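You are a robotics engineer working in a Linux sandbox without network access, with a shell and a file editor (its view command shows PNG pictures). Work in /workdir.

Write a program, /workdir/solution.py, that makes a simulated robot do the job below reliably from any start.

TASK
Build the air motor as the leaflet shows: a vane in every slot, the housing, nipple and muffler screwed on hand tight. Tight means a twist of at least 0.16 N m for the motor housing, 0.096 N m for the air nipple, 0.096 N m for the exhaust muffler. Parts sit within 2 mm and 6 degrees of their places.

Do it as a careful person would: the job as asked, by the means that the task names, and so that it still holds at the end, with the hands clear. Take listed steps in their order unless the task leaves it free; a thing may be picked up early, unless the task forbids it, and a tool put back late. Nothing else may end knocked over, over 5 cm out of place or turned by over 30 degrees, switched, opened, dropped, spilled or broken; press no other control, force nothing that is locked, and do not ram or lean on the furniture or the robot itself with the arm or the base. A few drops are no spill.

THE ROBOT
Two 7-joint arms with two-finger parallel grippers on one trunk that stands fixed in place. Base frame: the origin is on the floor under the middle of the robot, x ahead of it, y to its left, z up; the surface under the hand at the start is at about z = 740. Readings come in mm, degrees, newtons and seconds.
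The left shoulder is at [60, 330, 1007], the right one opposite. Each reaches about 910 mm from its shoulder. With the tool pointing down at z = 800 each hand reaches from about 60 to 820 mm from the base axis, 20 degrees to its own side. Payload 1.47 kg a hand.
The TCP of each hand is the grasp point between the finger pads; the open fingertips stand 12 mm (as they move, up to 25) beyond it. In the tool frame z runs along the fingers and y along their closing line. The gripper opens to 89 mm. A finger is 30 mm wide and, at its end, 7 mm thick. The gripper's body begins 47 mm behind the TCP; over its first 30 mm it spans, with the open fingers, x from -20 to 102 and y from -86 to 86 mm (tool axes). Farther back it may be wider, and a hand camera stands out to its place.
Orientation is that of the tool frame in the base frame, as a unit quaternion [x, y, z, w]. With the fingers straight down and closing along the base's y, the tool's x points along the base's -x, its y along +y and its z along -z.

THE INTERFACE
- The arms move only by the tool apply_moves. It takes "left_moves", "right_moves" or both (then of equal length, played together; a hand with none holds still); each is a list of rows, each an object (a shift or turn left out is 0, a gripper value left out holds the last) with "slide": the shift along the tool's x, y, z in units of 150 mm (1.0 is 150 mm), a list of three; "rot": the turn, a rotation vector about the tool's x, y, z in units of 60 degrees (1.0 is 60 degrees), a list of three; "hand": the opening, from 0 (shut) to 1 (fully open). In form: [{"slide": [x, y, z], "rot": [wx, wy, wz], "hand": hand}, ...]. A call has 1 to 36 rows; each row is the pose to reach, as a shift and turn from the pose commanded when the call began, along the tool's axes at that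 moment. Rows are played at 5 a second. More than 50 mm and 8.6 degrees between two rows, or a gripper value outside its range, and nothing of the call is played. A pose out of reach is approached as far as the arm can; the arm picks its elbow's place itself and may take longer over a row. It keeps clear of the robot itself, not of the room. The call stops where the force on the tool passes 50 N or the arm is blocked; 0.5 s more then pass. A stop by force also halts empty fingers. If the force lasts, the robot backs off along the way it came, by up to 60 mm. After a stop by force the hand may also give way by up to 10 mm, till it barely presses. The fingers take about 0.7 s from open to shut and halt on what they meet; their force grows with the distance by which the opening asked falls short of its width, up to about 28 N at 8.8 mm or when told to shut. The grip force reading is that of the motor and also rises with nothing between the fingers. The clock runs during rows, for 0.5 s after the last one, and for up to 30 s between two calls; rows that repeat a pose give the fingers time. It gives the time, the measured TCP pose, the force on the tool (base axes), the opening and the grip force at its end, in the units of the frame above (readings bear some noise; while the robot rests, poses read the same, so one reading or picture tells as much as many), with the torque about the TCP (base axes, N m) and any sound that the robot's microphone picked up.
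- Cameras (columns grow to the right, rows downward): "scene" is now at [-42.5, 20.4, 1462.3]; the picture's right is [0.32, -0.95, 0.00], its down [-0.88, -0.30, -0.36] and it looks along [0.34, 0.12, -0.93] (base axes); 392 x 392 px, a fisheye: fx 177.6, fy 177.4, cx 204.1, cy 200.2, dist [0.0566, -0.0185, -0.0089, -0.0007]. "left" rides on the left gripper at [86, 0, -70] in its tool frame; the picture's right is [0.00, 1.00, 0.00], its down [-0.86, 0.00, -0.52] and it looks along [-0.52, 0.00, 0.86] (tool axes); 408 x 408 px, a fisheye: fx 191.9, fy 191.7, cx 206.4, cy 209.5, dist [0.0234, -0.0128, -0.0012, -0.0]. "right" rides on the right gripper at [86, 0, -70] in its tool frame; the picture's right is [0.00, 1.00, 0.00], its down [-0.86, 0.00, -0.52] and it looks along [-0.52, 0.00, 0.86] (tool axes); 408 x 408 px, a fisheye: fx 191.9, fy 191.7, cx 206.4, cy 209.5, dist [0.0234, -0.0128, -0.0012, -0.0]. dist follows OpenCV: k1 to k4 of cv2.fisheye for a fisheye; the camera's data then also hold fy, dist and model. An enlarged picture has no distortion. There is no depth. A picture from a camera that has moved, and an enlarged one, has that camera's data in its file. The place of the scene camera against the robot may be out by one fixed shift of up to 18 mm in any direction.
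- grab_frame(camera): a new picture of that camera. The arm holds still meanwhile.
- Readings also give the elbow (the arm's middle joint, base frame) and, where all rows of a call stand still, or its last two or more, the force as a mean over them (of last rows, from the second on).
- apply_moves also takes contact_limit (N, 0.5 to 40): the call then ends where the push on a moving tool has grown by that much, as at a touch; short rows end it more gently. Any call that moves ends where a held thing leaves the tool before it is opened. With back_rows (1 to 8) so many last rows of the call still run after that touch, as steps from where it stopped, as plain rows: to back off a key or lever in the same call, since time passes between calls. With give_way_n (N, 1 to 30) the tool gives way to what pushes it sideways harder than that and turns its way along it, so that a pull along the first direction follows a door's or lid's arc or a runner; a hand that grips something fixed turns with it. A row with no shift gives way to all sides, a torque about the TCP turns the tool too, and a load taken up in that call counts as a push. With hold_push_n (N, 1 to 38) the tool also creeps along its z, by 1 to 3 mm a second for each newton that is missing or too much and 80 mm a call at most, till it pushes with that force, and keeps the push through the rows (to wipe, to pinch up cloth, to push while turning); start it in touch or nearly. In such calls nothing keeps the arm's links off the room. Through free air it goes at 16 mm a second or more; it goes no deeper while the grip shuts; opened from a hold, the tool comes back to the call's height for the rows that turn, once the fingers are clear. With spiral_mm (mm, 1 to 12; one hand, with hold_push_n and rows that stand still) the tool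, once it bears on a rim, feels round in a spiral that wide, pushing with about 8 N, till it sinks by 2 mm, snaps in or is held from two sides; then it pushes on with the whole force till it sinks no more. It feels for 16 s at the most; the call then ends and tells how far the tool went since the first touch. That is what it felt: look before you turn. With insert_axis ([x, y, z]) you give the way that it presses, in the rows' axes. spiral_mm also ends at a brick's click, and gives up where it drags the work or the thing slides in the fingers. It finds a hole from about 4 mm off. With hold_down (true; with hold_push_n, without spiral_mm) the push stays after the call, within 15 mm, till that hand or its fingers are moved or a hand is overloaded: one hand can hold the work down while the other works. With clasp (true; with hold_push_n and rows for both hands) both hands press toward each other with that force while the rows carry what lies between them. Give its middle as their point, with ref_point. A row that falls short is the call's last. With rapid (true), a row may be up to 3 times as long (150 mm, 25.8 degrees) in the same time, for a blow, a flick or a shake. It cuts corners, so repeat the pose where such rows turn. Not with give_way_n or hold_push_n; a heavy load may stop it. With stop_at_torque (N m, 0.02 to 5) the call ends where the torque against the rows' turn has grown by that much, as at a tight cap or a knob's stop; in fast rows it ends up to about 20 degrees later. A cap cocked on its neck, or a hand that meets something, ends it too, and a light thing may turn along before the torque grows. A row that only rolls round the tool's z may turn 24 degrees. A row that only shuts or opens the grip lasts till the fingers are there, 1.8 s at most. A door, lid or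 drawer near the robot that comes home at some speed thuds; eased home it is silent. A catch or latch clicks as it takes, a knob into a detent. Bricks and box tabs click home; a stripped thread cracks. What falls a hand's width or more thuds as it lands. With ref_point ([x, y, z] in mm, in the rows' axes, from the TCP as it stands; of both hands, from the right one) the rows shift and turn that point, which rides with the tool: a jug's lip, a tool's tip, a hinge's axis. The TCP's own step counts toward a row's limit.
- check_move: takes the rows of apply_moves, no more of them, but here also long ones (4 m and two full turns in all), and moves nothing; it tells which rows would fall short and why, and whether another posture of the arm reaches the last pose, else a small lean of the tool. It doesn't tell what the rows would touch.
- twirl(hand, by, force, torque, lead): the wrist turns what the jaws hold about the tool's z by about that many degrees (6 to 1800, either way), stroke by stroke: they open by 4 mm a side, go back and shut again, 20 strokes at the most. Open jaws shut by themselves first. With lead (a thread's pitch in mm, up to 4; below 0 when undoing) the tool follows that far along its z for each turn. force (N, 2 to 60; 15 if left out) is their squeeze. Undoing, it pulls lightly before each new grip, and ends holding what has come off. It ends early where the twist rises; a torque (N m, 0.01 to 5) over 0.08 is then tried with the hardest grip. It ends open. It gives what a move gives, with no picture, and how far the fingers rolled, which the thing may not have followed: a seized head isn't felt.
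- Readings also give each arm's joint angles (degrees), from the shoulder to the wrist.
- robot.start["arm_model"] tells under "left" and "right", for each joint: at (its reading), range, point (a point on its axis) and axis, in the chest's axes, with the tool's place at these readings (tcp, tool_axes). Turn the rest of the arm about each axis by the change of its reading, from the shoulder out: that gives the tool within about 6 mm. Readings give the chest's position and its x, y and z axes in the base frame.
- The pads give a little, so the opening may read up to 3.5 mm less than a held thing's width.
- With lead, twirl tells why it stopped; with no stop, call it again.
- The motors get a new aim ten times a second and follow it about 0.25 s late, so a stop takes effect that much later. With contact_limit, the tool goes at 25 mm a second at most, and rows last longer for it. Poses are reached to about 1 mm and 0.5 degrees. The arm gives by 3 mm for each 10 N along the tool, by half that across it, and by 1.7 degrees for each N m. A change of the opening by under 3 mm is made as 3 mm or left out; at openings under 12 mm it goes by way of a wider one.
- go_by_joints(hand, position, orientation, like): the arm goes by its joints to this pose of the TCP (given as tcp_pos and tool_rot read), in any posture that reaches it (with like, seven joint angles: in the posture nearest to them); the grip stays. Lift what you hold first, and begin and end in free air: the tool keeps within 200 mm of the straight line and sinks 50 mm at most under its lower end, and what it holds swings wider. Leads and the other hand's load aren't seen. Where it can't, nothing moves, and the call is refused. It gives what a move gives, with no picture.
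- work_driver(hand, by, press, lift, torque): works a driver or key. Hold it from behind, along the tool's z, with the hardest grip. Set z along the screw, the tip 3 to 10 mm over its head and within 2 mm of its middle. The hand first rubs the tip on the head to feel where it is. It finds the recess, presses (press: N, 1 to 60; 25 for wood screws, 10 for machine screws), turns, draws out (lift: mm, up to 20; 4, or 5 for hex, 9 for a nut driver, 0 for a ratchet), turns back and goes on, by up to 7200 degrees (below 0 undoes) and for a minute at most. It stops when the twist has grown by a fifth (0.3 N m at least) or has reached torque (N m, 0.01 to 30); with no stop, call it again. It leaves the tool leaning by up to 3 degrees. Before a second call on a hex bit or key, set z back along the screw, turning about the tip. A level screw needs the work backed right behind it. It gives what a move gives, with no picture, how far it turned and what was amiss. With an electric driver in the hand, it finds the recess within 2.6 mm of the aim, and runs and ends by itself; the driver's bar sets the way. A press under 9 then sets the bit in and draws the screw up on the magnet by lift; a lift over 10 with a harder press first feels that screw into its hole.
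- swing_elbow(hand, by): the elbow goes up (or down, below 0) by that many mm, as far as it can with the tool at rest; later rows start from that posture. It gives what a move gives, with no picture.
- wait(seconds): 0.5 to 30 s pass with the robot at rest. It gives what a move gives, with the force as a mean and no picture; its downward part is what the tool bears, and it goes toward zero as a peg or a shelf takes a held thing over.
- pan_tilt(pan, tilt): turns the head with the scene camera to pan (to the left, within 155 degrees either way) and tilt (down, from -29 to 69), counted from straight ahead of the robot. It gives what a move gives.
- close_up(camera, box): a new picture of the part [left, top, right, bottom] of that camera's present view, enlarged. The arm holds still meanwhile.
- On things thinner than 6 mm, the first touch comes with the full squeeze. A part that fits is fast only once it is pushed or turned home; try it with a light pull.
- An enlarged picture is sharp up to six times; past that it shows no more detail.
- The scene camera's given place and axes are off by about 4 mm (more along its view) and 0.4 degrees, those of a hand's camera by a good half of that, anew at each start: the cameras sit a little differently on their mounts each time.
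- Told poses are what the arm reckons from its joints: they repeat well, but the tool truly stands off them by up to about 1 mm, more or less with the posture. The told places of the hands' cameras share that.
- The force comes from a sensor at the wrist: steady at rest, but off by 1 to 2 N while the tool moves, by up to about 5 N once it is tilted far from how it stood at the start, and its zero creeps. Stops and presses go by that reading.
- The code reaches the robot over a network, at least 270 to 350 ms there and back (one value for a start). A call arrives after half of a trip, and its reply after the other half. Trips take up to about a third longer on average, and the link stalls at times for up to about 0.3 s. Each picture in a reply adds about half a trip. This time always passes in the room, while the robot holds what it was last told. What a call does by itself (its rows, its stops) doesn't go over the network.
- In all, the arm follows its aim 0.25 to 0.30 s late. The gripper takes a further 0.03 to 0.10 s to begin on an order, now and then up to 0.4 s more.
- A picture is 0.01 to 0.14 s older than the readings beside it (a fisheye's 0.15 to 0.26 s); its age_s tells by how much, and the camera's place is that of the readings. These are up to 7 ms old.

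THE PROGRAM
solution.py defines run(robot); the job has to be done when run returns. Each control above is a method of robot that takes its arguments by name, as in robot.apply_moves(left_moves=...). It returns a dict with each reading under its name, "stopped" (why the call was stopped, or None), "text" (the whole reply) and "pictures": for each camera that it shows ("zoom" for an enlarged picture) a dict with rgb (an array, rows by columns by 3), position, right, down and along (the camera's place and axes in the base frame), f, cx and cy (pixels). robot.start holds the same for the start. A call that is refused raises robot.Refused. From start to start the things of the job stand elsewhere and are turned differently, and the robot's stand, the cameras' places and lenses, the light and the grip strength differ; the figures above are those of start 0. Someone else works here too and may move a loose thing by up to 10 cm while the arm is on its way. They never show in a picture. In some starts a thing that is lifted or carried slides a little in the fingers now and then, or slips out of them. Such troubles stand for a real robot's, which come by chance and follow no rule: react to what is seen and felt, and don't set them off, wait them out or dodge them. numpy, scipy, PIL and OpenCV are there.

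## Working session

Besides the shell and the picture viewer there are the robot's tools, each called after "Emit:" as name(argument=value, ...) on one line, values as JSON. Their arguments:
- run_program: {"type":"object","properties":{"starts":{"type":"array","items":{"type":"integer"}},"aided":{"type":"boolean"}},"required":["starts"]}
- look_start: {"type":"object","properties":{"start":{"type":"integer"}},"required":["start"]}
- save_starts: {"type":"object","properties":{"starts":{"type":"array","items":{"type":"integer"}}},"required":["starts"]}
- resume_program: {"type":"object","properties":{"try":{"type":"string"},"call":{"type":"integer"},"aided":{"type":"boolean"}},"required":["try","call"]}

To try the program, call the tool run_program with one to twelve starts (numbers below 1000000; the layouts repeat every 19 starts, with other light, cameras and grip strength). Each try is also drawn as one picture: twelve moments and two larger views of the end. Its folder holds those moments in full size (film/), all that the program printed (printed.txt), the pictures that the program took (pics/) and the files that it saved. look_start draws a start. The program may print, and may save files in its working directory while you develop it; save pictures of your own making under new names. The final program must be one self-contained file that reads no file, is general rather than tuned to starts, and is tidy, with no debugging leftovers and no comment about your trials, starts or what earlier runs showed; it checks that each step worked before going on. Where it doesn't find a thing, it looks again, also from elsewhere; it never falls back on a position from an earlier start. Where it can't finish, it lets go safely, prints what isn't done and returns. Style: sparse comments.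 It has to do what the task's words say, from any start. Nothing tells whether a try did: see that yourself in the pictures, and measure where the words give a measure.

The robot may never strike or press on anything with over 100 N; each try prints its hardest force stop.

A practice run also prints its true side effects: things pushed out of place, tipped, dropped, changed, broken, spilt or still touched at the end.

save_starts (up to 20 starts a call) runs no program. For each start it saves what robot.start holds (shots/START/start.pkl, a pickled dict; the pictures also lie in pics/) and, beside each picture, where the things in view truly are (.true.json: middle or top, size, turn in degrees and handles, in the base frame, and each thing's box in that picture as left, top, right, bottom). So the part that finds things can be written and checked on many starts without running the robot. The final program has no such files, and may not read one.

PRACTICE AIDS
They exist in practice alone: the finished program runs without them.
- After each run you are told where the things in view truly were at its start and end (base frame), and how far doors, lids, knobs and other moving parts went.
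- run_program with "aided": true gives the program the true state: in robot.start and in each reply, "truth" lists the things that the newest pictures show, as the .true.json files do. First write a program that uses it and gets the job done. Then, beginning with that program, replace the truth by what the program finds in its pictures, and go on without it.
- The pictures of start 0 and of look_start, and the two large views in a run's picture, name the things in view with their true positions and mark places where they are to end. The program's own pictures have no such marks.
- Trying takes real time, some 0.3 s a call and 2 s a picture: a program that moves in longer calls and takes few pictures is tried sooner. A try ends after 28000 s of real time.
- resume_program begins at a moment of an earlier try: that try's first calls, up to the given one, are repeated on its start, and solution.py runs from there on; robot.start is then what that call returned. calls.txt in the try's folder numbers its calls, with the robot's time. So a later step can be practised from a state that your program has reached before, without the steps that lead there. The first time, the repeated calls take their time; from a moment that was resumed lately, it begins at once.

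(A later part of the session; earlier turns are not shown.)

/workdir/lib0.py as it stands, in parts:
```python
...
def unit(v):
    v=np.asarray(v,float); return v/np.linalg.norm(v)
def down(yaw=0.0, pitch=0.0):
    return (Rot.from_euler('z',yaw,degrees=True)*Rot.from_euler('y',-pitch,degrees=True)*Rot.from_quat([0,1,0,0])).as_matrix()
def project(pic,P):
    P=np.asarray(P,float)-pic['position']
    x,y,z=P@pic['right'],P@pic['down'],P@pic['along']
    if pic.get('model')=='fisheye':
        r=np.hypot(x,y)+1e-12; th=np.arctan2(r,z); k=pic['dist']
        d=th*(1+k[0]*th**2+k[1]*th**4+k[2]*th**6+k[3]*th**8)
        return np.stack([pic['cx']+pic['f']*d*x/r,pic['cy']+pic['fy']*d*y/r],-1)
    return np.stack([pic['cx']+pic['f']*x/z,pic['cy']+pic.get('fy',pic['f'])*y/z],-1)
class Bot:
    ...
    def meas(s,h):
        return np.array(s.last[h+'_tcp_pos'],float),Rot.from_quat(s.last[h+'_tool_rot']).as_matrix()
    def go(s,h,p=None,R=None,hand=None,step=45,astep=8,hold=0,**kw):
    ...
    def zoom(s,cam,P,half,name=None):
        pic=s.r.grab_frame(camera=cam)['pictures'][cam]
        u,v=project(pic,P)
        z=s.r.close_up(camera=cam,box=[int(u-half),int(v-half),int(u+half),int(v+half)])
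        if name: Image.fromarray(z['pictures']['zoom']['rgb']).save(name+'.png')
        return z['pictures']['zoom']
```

View /workdir/pics/v.png

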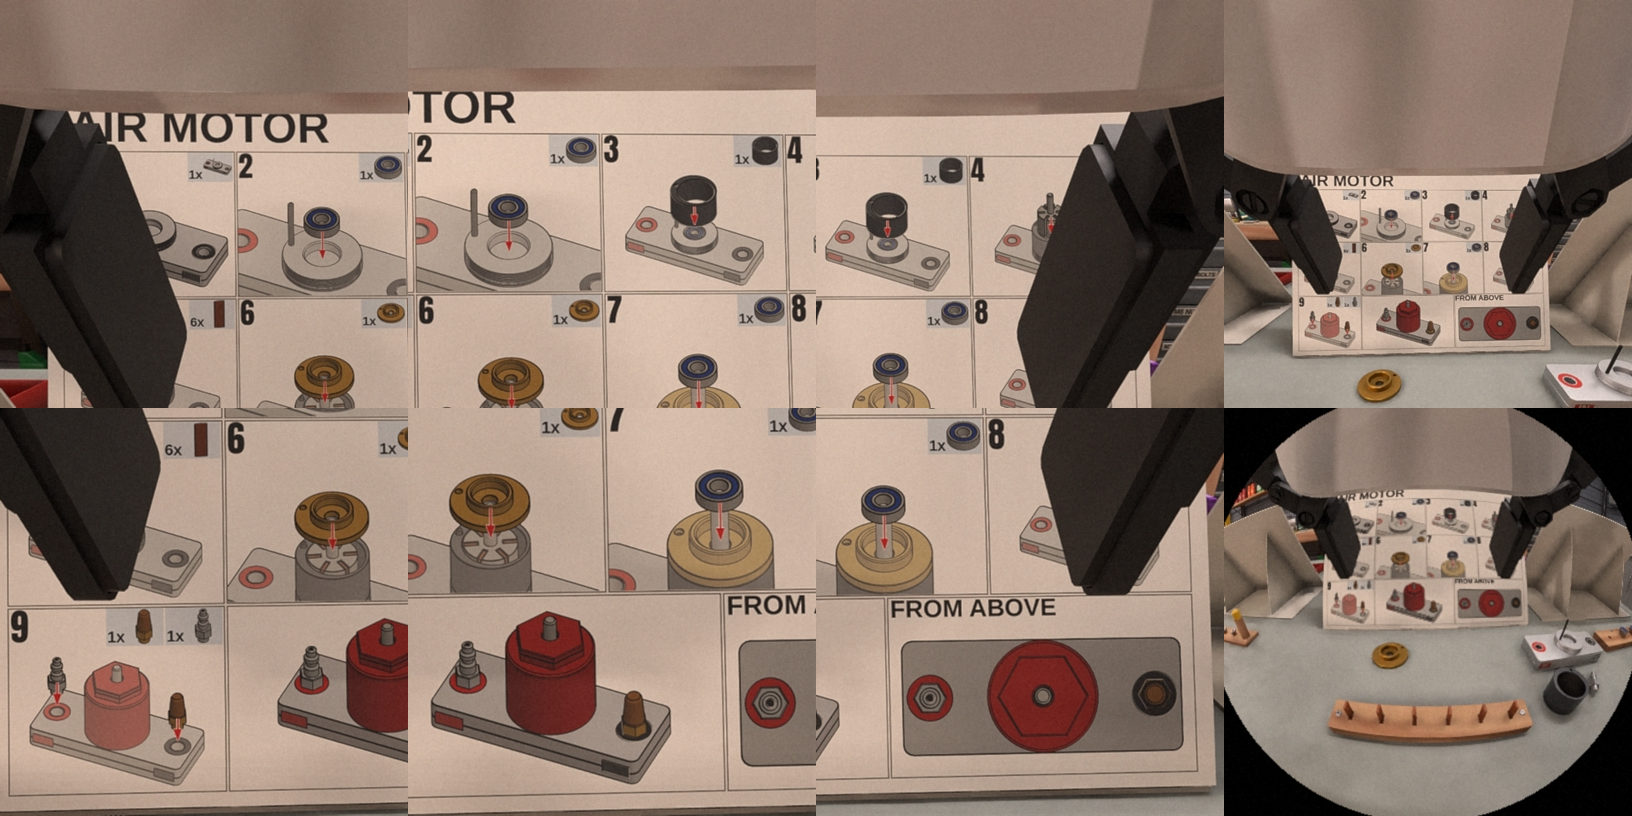

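```bash
cd /workdir; cat > solution.py <<'E'
import sys; sys.path.insert(0,'/workdir')
from lib0 import *
def cam_at(P,R,dist,dirn):
    c=np.asarray(P,float)-unit(dirn)*dist
    return c-R@np.array([86,0,-70.])
def run(robot):
    b=Bot(robot)
    r=b.go('left',[470,182,1000],down(0,45))
    b.zoom('left',[699,182,873],100,'leaf')
    for i,y in enumerate((335,232,130,28)):
        for j,(x,zz) in enumerate(((735,935),(695,865))):
            b.zoom('left',[x+(182-y)*0.05,y,zz],24,f'leaf{i}{j}')
    b.go('left',[440,250,950],down(0,0))
    R=down(0,0)
    for n,P,half in (('plate',[531,238,750],40),('vane',[410,229,765],30)):
        b.go('left',cam_at(P,R,170,[0,0,-1]),R)
        b.zoom('left',P,half,n+'_top')
        b.go('left',cam_at(P,R,170,[0.5,0,-1]),R)
        b.zoom('left',P,half,n+'_obl')
    b.go('left',[400,300,1000],down(0,0))
    b.go('right',[420,-200,950],R)
    for n,P,half in (('man',[520,-70,780],50),('liner',[427,-8,765],40),('nip',[436,-85,748],30),('rotor',[333,-131,780],50),('hous',[389,-261,780],50),('muf',[484,-347,748],30),('bear',[530,-283,768],25)):
        b.go('right',cam_at(P,R,180,[0,0,-1]),R)
        b.zoom('right',P,half,n+'_top')
        b.go('right',cam_at(P,R,210,[0.7,0,-1]),R)
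        b.zoom('right',P,half,n+'_obl')
E
```

```text
(no output)
```

Emit:
run_program(starts=[1])

```text
start 1: the program ran to its end; ended at 73 s after 76 calls; force stops 0; side effects: none; picture: runs/004_start1/film.png
truly, at the start (base frame, mm): motor bearing middle [530.0, -283.0, 768.0], turned -90.0 degrees; motor bearing middle [530.0, -339.0, 768.0], turned -90.0 degrees; cylinder liner middle [427.0, -8.0, 758.0], turned 149.0 degrees; slotted rotor middle [333.0, -131.0, 780.0], turned 38.0 degrees; rotor vane middle [410.0, 265.0, 762.0], turned 0.0 degrees; rotor vane middle [410.0, 229.0, 762.0], turned 0.0 degrees; rotor vane middle [410.0, 193.0, 762.0], turned 0.0 degrees; rotor vane middle [410.0, 157.0, 762.0], turned 0.0 degrees; rotor vane middle [410.0, 121.0, 762.0], turned 0.0 degrees; rotor vane middle [410.0, 85.0, 762.0], turned 0.0 degrees; end plate middle [531.0, 238.0, 747.0], turned 132.0 degrees; motor housing middle [389.0, -261.0, 774.0], turned -3.0 degrees; air nipple middle [436.0, -85.0, 748.0], turned 57.0 degrees; exhaust muffler middle [484.0, -347.0, 748.0], turned 143.0 degrees; motor leaflet middle [699.0, 182.0, 873.0], turned -87.0 degrees; motor manifold middle [520.0, -70.0, 777.0], turned -90.0 degrees
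truly, at the end (base frame, mm): motor bearing middle [530.0, -283.0, 768.0], turned -90.0 degrees; motor bearing middle [530.0, -339.0, 768.0], turned -90.0 degrees; cylinder liner middle [427.0, -8.0, 758.0], turned 149.0 degrees; slotted rotor middle [333.0, -131.0, 780.0], turned 38.0 degrees; rotor vane middle [410.0, 265.0, 762.0], turned 0.0 degrees; rotor vane middle [410.0, 229.0, 762.0], turned 0.0 degrees; rotor vane middle [410.0, 193.0, 762.0], turned 0.0 degrees; rotor vane middle [410.0, 157.0, 762.0], turned 0.0 degrees; rotor vane middle [410.0, 121.0, 762.0], turned 0.0 degrees; rotor vane middle [410.0, 85.0, 762.0], turned 0.0 degrees; end plate middle [531.0, 238.0, 747.0], turned 132.0 degrees; motor housing middle [389.0, -261.0, 774.0], turned -3.0 degrees; air nipple middle [436.0, -85.0, 748.0], turned 57.0 degrees; exhaust muffler middle [484.0, -347.0, 748.0], turned 143.0 degrees; motor manifold middle [520.0, -70.0, 777.0], turned -90.0 degrees; fuse leaflet middle [726.0, -290.0, 873.0], turned 90.0 degrees
```

```bash
cd /workdir; cat > mont.py <<'E'
import sys
from PIL import Image, ImageDraw
def mont(files,out='/workdir/pics/v.png',cols=4,size=408,rot=0):
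    rows=(len(files)+cols-1)//cols
    W=Image.new('RGB',(size*cols,size*rows))
    for i,f in enumerate(files):
        im=(Image.open(f) if isinstance(f,str) else Image.fromarray(f)).convert('RGB').rotate(rot)
        k=size/max(im.size); im=im.resize((int(im.size[0]*k),int(im.size[1]*k)),Image.LANCZOS)
        if isinstance(f,str): ImageDraw.Draw(im).text((2,2),f.split('/')[-1],fill=(255,255,0))
        W.paste(im,(size*(i%cols),size*(i//cols)))
    W.save(out)
if __name__=='__main__':
    a=sys.argv[1:]; kw={}
    while '=' in a[0]:
        k,v=a.pop(0).split('='); kw[k]=v if k=='out' else int(v)
    mont(a,**kw)
E
cd runs/004_start1; python3 ../../mont.py rot=180 leaf?0.png leaf?1.png; python3 ../../mont.py rot=180 out=/workdir/pics/v2.png cols=3 size=500 {man,liner,plate}_top.png {man,liner,plate}_obl.png;  python3 ../../mont.py rot=180 out=/workdir/pics/v3.png cols=6 size=330 {rotor,hous,vane,bear,nip,muf}_top.png {rotor,hous,vane,bear,nip,muf}_obl.png
```

```text
(no output)
```

View /workdir/pics/v.png

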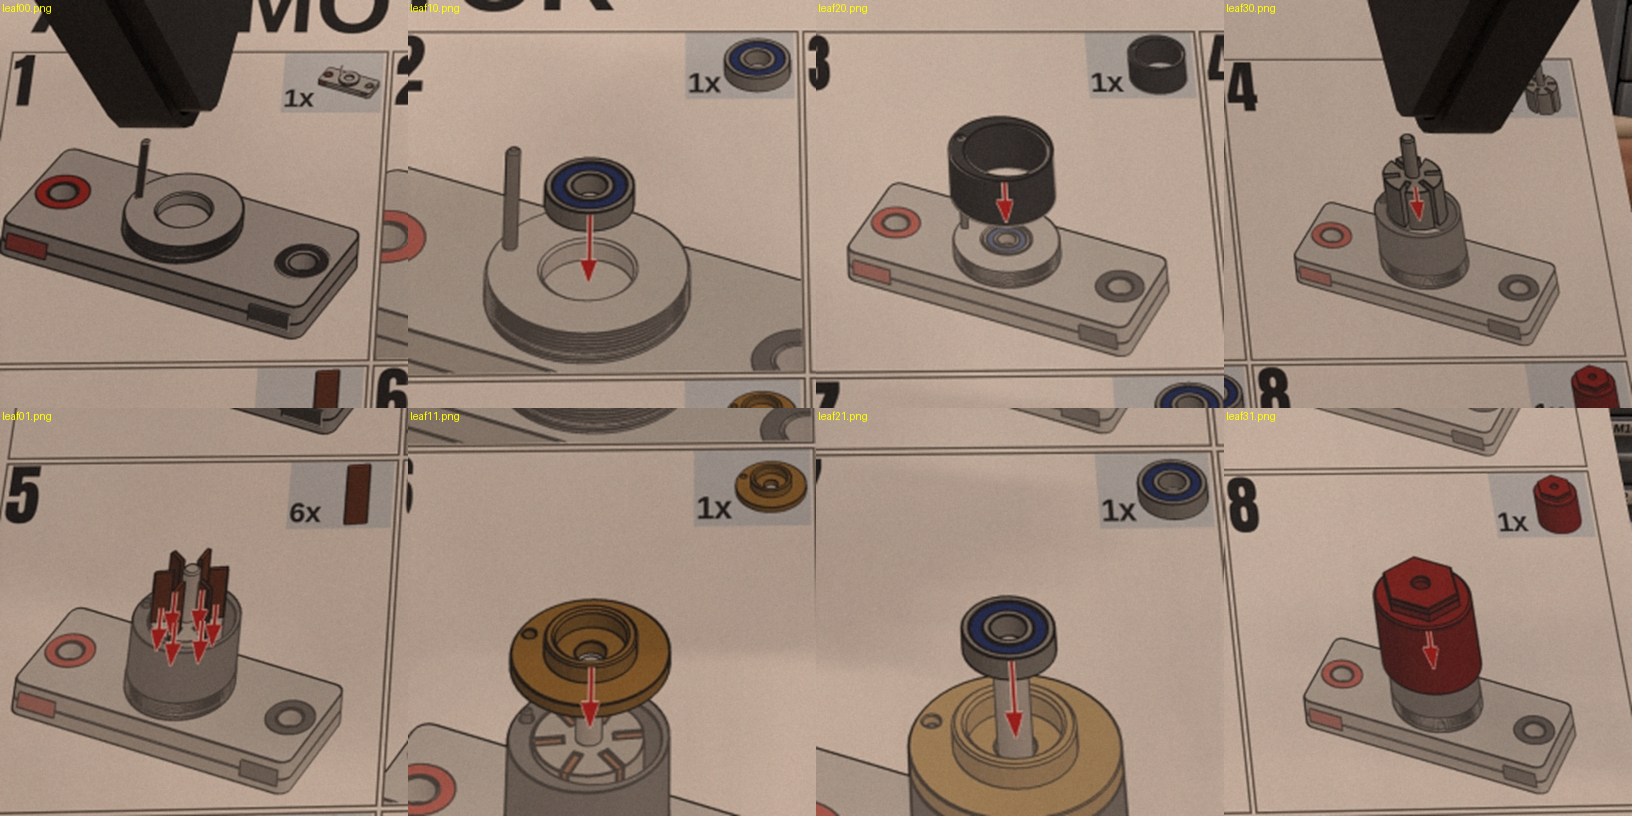

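View /workdir/pics/v2.png

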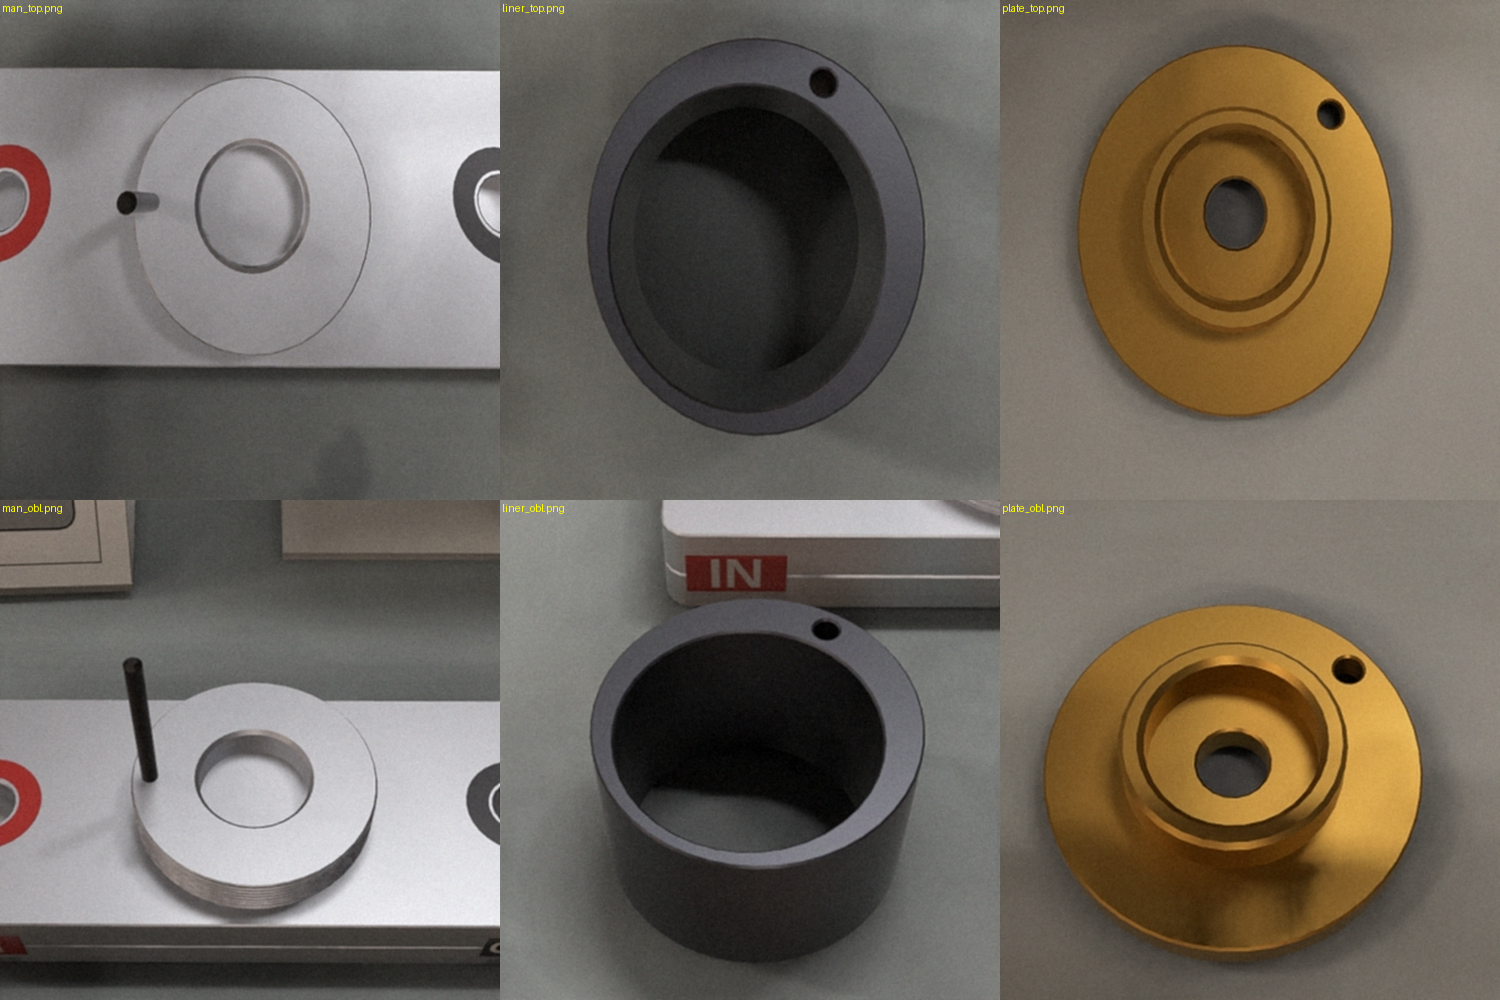

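View /workdir/pics/v3.png

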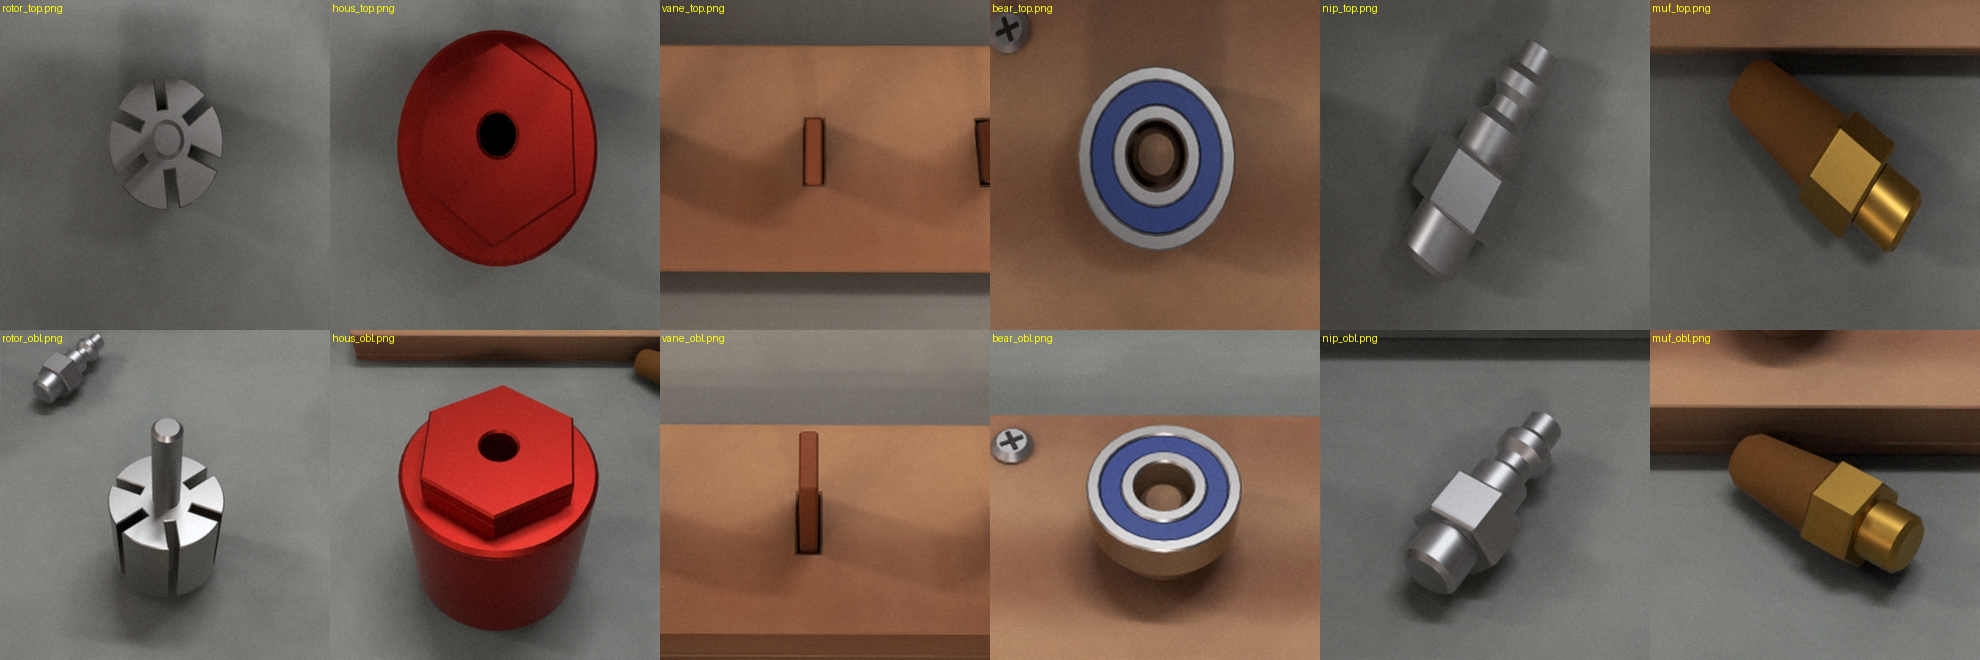

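```bash
cd /workdir; python3 - <<'E'
import pickle, numpy as np
from scipy.spatial.transform import Rotation as Rot
from mont import mont
ims=[]
np.set_printoptions(precision=3,suppress=True,linewidth=200)
for s in range(19):
    d=pickle.load(open(f'shots/{s}/start.pkl','rb'))
    o=[]
    for h in('left','right'):
        R=Rot.from_quat(d[h+'_tool_rot']).as_matrix(); p=d['pictures'][h]
        o+=[(R.T@(p['position']-d[h+'_tcp_pos'])).round(1),R.T@p['along'],p['f'],p['cx'],p['cy']]
    if s<8: print(s,*o)
    if s in (2,3,4,5,7,8,9,10,13,14,15,18): ims.append(d['pictures']['left' if s%2 else 'right']['rgb'])
mont(ims,cols=4)
E
```

```text
0 [ 85.    0.6 -71.9] [-0.516 -0.002  0.857] 191.9 206.4 209.5 [ 85.5   0.2 -69.6] [-0.516 -0.001  0.856] 191.9 206.4 209.5
1 [ 85.8   1.  -72.3] [-0.517  0.002  0.856] 191.9 206.4 209.5 [ 86.2   0.  -69.4] [-0.517  0.003  0.856] 191.9 206.4 209.5
2 [ 85.9  -0.8 -71.6] [-0.517  0.001  0.856] 191.9 206.4 209.5 [ 85.3  -0.2 -69.8] [-0.516 -0.     0.856] 191.9 206.4 209.5
3 [ 84.7   0.1 -71.6] [-0.518  0.001  0.855] 191.9 206.4 209.5 [ 85.5   0.2 -69.8] [-0.517 -0.     0.856] 191.9 206.4 209.5
4 [ 86.6  -0.6 -72.1] [-0.517  0.     0.856] 191.9 206.4 209.5 [ 85.7  -0.2 -69.5] [-0.517 -0.001  0.856] 191.9 206.4 209.5
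5 [ 84.5   0.1 -72.4] [-0.516  0.001  0.857] 191.9 206.4 209.5 [ 85.4   0.2 -69.4] [-0.516  0.001  0.856] 191.9 206.4 209.5
6 [ 86.7   0.1 -71.8] [-0.519 -0.001  0.855] 191.9 206.4 209.5 [ 85.8   0.1 -69.7] [-0.519 -0.001  0.855] 191.9 206.4 209.5
7 [ 84.6  -0.4 -72.2] [-0.519  0.     0.855] 191.9 206.4 209.5 [ 85.2   0.1 -69.4] [-0.519 -0.     0.855] 191.9 206.4 209.5
```

View /workdir/pics/v.png

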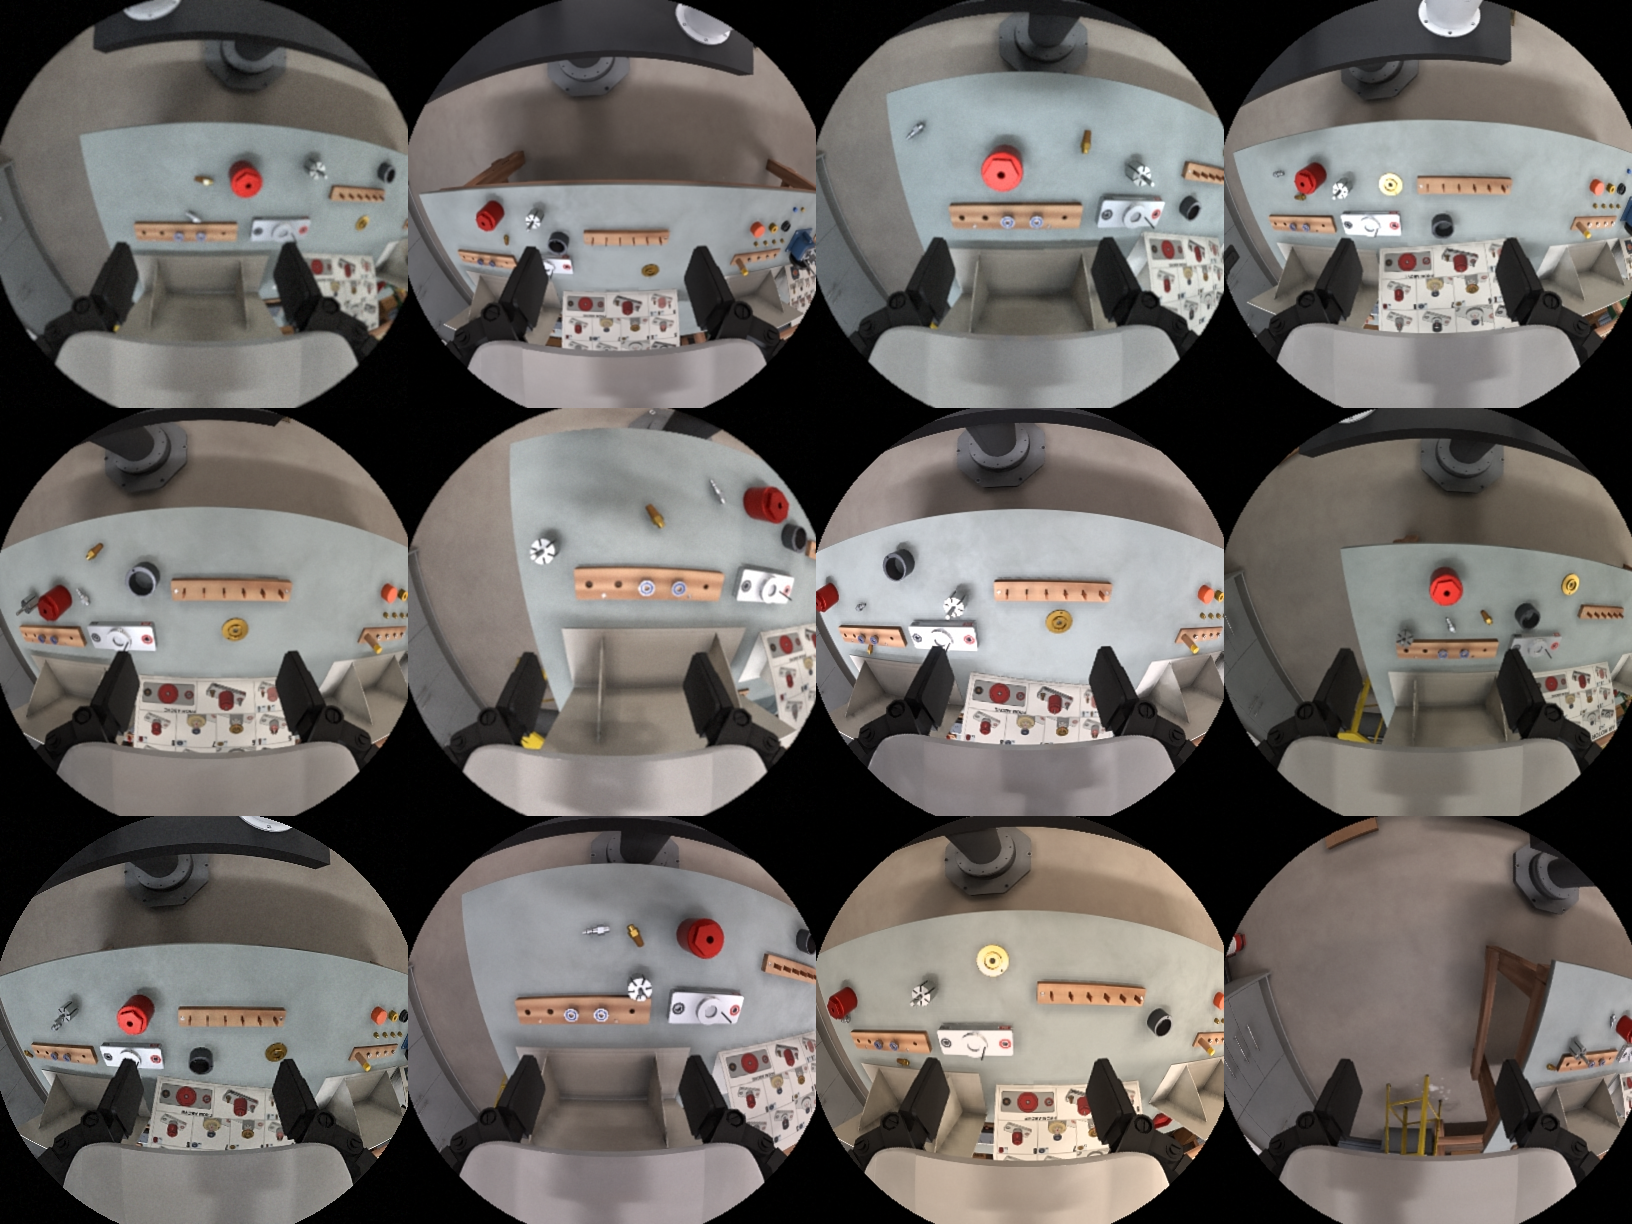

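```bash
cd /workdir; cat >> lib0.py <<'E'

import pickle
class Cal(Bot):
    def __init__(s,robot):
        super().__init__(robot); s.data=[]; s.mount={}
        for h in('left','right'):
            p,R=s.meas(h); c=robot.start['pictures'][h]
            s.mount[h]=dict(c,position=R.T@(c['position']-p),right=R.T@c['right'],down=R.T@c['down'],along=R.T@c['along'])
    def shot(s,h,P,rad,name,tool=False):
        p,R=s.meas(h); m=s.mount[h]
        Q=np.asarray(P,float) if tool else R.T@(np.asarray(P,float)-p)
        u,v=project(m,Q); half=max(34,rad/np.linalg.norm(Q-m['position'])*192)
        u=np.clip(u,half,408-half); v=np.clip(v,half,408-half)
        r=s.r.close_up(camera=h,box=[int(u-half),int(v-half),int(u-half)+int(2*half),int(v-half)+int(2*half)])
        z=r['pictures']['zoom']
        s.data.append(dict(name=name,hand=h,pic=z,read={k:v for k,v in s.last.items() if k!='pictures'},text=r['text']))
        Image.fromarray(z['rgb']).save(name+'.png')
    def save(s):
        pickle.dump((s.mount,s.data),open('data.pkl','wb'))
def cam_at(P,R,dist,dirn):
    c=np.asarray(P,float)-unit(dirn)*dist
    return c-R@np.array([86,0,-70.])
E
cat > solution.py <<'E'
import sys; sys.path.insert(0,'/workdir')
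from lib0 import *
def run(robot):
    b=Cal(robot)
    M=np.array([520,-70,770.])
    b.go('left',[330,300,950],down(0,0))
    b.go('right',[430,-130,950],down(0,0))
    k=0
    for yaw,pitch,z in ((0,0,850),(0,0,900),(45,0,860),(90,0,860),(135,0,860),(135,-25,860),(90,-25,860),(0,-20,860),(-45,0,860),(0,20,880)):
        R=down(yaw,pitch)
        p=np.array([M[0],M[1],z])+down(yaw,0)[:,0]*(-10+pitch*1.2)
        b.go('right',p,R,hold=2)
        b.shot('right',M+[0,0,10],48,f'm{k}a'); b.shot('right',M,95,f'm{k}b'); k+=1
    b.go('right',[400,-130,950],down(0,0))
    for op in (1,0.6,0.3,0.0):
        b.go('right',hand=op,hold=6)
        o=b.last['right_opening']; print(op,o,b.last['right_grasp_force'])
        b.shot('right',[0,0,10],65,f'f{int(op*10)}',tool=True)
        if op==1:
            b.shot('right',[0,45,5],25,'f10p',tool=True); b.shot('right',[0,-45,5],25,'f10m',tool=True)
    b.shot('right',[0,0,15],20,'f0z',tool=True)
    # view of the right hand from the left camera
    b.go('right',[420,-60,900],down(0,0),hand=1)
    RL=down(-90,45)
    b.go('left',[420,160,950],RL)
    for yaw in (0,90):
        for op in (1,0.2,0):
            b.go('right',[420,-60,900],down(yaw,0),hand=op,hold=6)
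            b.shot('left',[420,-60,920],65,f's{yaw}_{int(op*10)}')
        b.shot('left',[420,-60,980],150,f's{yaw}_w')
    print(b.data[-1]['text'])
    b.save()
E
```

```text
(no output)
```

Emit:
run_program(starts=[1])

```text
start 1: the program ran to its end; ended at 81 s after 60 calls; force stops 0; side effects: none; picture: runs/005_start1/film.png
truly, at the start (base frame, mm): motor bearing middle [530.0, -283.0, 768.0], turned -90.0 degrees; motor bearing middle [530.0, -339.0, 768.0], turned -90.0 degrees; cylinder liner middle [427.0, -8.0, 758.0], turned 149.0 degrees; slotted rotor middle [333.0, -131.0, 780.0], turned 38.0 degrees; rotor vane middle [410.0, 265.0, 762.0], turned 0.0 degrees; rotor vane middle [410.0, 229.0, 762.0], turned 0.0 degrees; rotor vane middle [410.0, 193.0, 762.0], turned 0.0 degrees; rotor vane middle [410.0, 157.0, 762.0], turned 0.0 degrees; rotor vane middle [410.0, 121.0, 762.0], turned 0.0 degrees; rotor vane middle [410.0, 85.0, 762.0], turned 0.0 degrees; end plate middle [531.0, 238.0, 747.0], turned 132.0 degrees; motor housing middle [389.0, -261.0, 774.0], turned -3.0 degrees; air nipple middle [436.0, -85.0, 748.0], turned 57.0 degrees; exhaust muffler middle [484.0, -347.0, 748.0], turned 143.0 degrees; motor leaflet middle [699.0, 182.0, 873.0], turned -87.0 degrees; motor manifold middle [520.0, -70.0, 777.0], turned -90.0 degrees
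truly, at the end (base frame, mm): motor bearing middle [530.0, -283.0, 768.0], turned -90.0 degrees; motor bearing middle [530.0, -339.0, 768.0], turned -90.0 degrees; cylinder liner middle [427.0, -8.0, 758.0], turned 149.0 degrees; slotted rotor middle [333.0, -131.0, 780.0], turned 38.0 degrees; rotor vane middle [410.0, 265.0, 762.0], turned 0.0 degrees; rotor vane middle [410.0, 229.0, 762.0], turned 0.0 degrees; end plate middle [531.0, 238.0, 747.0], turned 132.0 degrees; motor housing middle [389.0, -261.0, 774.0], turned -3.0 degrees; air nipple middle [436.0, -85.0, 748.0], turned 57.0 degrees; exhaust muffler middle [484.0, -347.0, 748.0], turned 143.0 degrees; motor manifold middle [520.0, -70.0, 777.0], turned -90.0 degrees; motor leaflet middle [699.0, 182.0, 873.0], turned -87.0 degrees; fuse leaflet middle [726.0, -290.0, 873.0], turned 90.0 degrees; oil dipstick middle [535.0, 582.0, 785.0], turned -90.0 degrees; filter lid middle [395.0, 600.0, 754.0], turned -90.0 degrees
STOP None [520. -60. 860.] [523.7 -61.3 859.7]
STOP None [512.92893219 -62.92893219 860.        ] [522.8 -61.  859.8]
STOP None [491.71572875 -41.71572875 860.        ] [523.  -61.1 859.7]
STOP None [520. -30. 860.] [522.9 -61.  859.7]
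1 89.0 0.2
0.6 52.8 0.0
0.3 26.9 0.1
0.0 0.0 22.6
STOP None [420. 160. 950.] [393.4 201.2 949.7]
1.46 times; it has an f, cx and cy of its own
```

```bash
cd /workdir/runs/005_start1; python3 ../../mont.py cols=4 s0_10.png s0_2.png s0_0.png s0_w.png s90_10.png s90_2.png s90_0.png s90_w.png rot=180;  python3 ../../mont.py out=/workdir/pics/v2.png cols=4 f10.png f10m.png f10p.png f3.png f0.png f0z.png m0a.png m0b.png
```

```text
Traceback (most recent call last):
  File "/workdir/runs/005_start1/../../mont.py", line 16, in <module>
    mont(a,**kw)
    ~~~~^^^^^^^^
  File "/workdir/runs/005_start1/../../mont.py", line 7, in mont
    im=(Image.open(f) if isinstance(f,str) else Image.fromarray(f)).convert('RGB').rotate(rot)
        ~~~~~~~~~~^^^
    fp = builtins.open(filename, "rb")
FileNotFoundError: [Errno 2] No such file or directory: 'rot=180'
```

```bash
cd /workdir/runs/005_start1; python3 ../../mont.py rot=180 cols=4 s0_10.png s0_2.png s0_0.png s0_w.png s90_10.png s90_2.png s90_0.png s90_w.png; python3 - <<'E'
import pickle,numpy as np
from scipy.spatial.transform import Rotation as Rot
np.set_printoptions(precision=2,suppress=True,linewidth=200)
m,D=pickle.load(open('data.pkl','rb'))
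for d in D:
    r=d['read'];h='right'
    if d['name'][-1]=='b': continue
    R=Rot.from_quat(r[h+'_tool_rot']).as_matrix()
    print(d['name'],r[h+'_tcp_pos'],(Rot.from_matrix(R)*Rot.from_quat([0,1,0,0]).inv()).as_euler('ZYX',degrees=True),r[h+'_joint angles'],r.get("right joints allow a turn about the tool's z of"),R.T@(d['pic']['position']-r[h+'_tcp_pos']),r['stopped'])
print(D[-1]['read']['left_joint angles'],D[-1]['read']['left_tool_rot'])
print(D[8]['read']['text'])
print(D[8]['text'])
E
```

```text
m0a [529.3, -69.4, 849.8] [-0.11  0.    0.  ] [153.4, -41.1, -114.0, 107.9, -43.3, 60.9, -122.5] [310.0, -60.0] [ 86.1    0.03 -69.6 ] None
m1a [529.6, -69.9, 899.6] [-0.11  0.    0.  ] [150.9, -37.1, -109.7, 105.2, -38.4, 66.1, -125.3] [310.0, -60.0] [ 85.8    0.13 -69.9 ] None
m2a [526.7, -62.6, 860.5] [44.92  0.06  0.15] [150.7, -47.0, -106.8, 106.2, -49.4, 67.0, -163.4] [350.0, -20.0] [ 85.49   0.07 -69.61] None
m3a [523.7, -61.3, 859.7] [69.38 -0.32  0.06] [148.7, -85.8, -78.7, 104.2, -83.0, 99.5, -175.4] [360.0, 0.0] [ 85.66   1.03 -69.88] None
m4a [522.8, -61.0, 859.8] [69.89 -0.23  0.12] [150.1, -91.4, -74.7, 104.2, -87.5, 104.9, -175.4] [350.0, 0.0] [ 85.68   0.2  -69.54] None
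m5a [523.0, -61.1, 859.7] [69.89 -0.07  0.09] [150.1, -91.3, -74.8, 104.1, -87.5, 104.9, -175.4] [350.0, 0.0] [ 85.95   0.35 -69.4 ] None
m6a [522.9, -61.0, 859.7] [69.89  0.32 -0.06] [150.9, -92.5, -73.8, 103.8, -88.5, 106.6, -175.4] [350.0, 0.0] [ 85.9   -0.07 -69.32] None
m7a [553.8, -70.9, 859.8] [-0.04 19.92 -0.24] [162.1, -88.5, -76.4, 74.1, -74.4, 114.0, -118.0] [310.0, -50.0] [ 85.47   0.17 -69.43] None
m8a [526.8, -77.4, 859.3] [-45.03   0.     0.  ] [147.0, -88.3, -77.0, 105.3, -84.9, 102.1, -62.0] [240.0, -110.0] [ 86.27   0.1  -69.7 ] None
m9a [505.8, -70.1, 880.1] [ -0.22 -20.04  -0.08] [140.4, -85.4, -76.4, 124.6, -98.5, 96.9, -96.0] [280.0, -80.0] [ 86.13   0.11 -69.41] None
f10 [400.2, -130.8, 950.1] [0.   0.11 0.11] [133.1, -86.1, -61.2, 126.6, -68.6, 110.0, -95.3] [310.0, -80.0] [ 85.84   0.14 -69.53] None
f10p [400.2, -130.8, 950.1] [0.   0.11 0.11] [133.1, -86.1, -61.2, 126.6, -68.6, 110.0, -95.3] [310.0, -80.0] [ 85.84   0.14 -69.53] None
f10m [400.2, -130.8, 950.1] [0.   0.11 0.11] [133.1, -86.1, -61.2, 126.6, -68.6, 110.0, -95.3] [310.0, -80.0] [ 85.84   0.14 -69.53] None
f6 [400.2, -130.8, 950.1] [0.   0.11 0.11] [133.1, -86.1, -61.2, 126.6, -68.6, 110.0, -95.3] [310.0, -80.0] [ 85.84   0.14 -69.53] None
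f3 [400.2, -130.8, 950.1] [0.   0.11 0.11] [133.1, -86.1, -61.2, 126.6, -68.6, 110.0, -95.3] [310.0, -80.0] [ 85.84   0.14 -69.53] None
f0 [400.2, -130.8, 950.1] [0.   0.11 0.11] [133.1, -86.1, -61.2, 126.6, -68.6, 110.0, -95.3] [310.0, -80.0] [ 85.84   0.14 -69.53] None
f0z [400.2, -130.8, 950.1] [0.   0.11 0.11] [133.1, -86.1, -61.2, 126.6, -68.6, 110.0, -95.3] [310.0, -80.0] [ 85.84   0.14 -69.53] None
s0_10 [419.8, -60.4, 899.4] [0. 0. 0.] [144.1, -85.6, -71.0, 120.7, -76.2, 103.9, -92.8] [360.0, -80.0] [ 74.6 362.3 -65.9] None
s0_2 [419.8, -60.4, 899.3] [0. 0. 0.] [144.1, -85.6, -71.0, 120.7, -76.2, 103.9, -92.8] [360.0, -80.0] [ 74.6 362.2 -66.1] None
s0_0 [419.8, -60.4, 899.3] [0. 0. 0.] [144.1, -85.6, -71.0, 120.7, -76.2, 103.9, -92.8] [360.0, -80.0] [ 74.6 362.2 -66.1] None
s0_w [419.8, -60.4, 899.3] [0. 0. 0.] [144.1, -85.6, -71.0, 120.7, -76.2, 103.9, -92.8] [360.0, -80.0] [ 74.6 362.2 -66.1] None
s90_10 [420.2, -60.1, 899.3] [84.89 -0.15  0.33] [152.8, -104.6, -60.1, 119.9, -88.2, 122.7, -175.6] [350.0, 0.0] [-353.74  107.47  -64.67] None
s90_2 [420.5, -60.3, 899.6] [84.81  0.01  0.16] [152.8, -104.5, -60.2, 119.9, -88.2, 122.8, -175.5] [350.0, 0.0] [-353.38  108.1   -65.64] None
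s90_0 [420.5, -60.3, 899.6] [84.81  0.01  0.16] [152.8, -104.5, -60.2, 119.9, -88.2, 122.8, -175.5] [350.0, 0.0] [-353.38  108.1   -65.64] None
s90_w [420.5, -60.3, 899.6] [84.81  0.01  0.16] [152.8, -104.5, -60.2, 119.9, -88.2, 122.8, -175.5] [350.0, 0.0] [-353.38  108.1   -65.64] None
[97.8, -115.4, -61.8, 148.9, -73.3, 93.4, -175.2] [0.487, 0.826, -0.201, 0.202]
t: 18.2
left_tcp_pos: [329.4, 299.7, 949.7]
left_tool_rot: [0.001, 1.0, 0.001, 0.0]
left_ft_force: [0.2, 0.0, 0.1]
left_ft_torque: [0.0, 0.04, -0.01]
left_opening: 89.0
left_grasp_force: 0.2
left_joint angles: [18.3, -40.9, -10.4, 154.0, -7.4, 66.6, -166.7]
left_elbow: [-82.2, 386.9, 1262.1]
right_tcp_pos: [522.8, -61.0, 859.8]
right_tool_rot: [-0.573, 0.82, 0.002, 0.001]
right_ft_force: [0.2, -0.3, 0.0]
right_ft_torque: [0.03, 0.02, 0.01]
right_opening: 89.0
right_grasp_force: 0.2
right_joint angles: [150.1, -91.4, -74.7, 104.2, -87.5, 104.9, -175.4]
right_elbow: [340.1, -431.9, 1013.9]
right hand out of reach, approached as far as the arm can: row 1 (row 1: joint 7 at its end (1 is at the shoulder); short by 1.0 mm and 7.0 degrees)
right joints allow a turn about the tool's z of: [350.0, 0.0]
chest position: [-0.1, 0.1, 1007.0]
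chest axes: [[1.0, 0.0, 0.0], [0.0, 1.0, 0.0], [0.0, 0.0, 1.0]]
head pan, tilt: [-16.1, 55.1]
3.50 times; it has an f, cx and cy of its own
```

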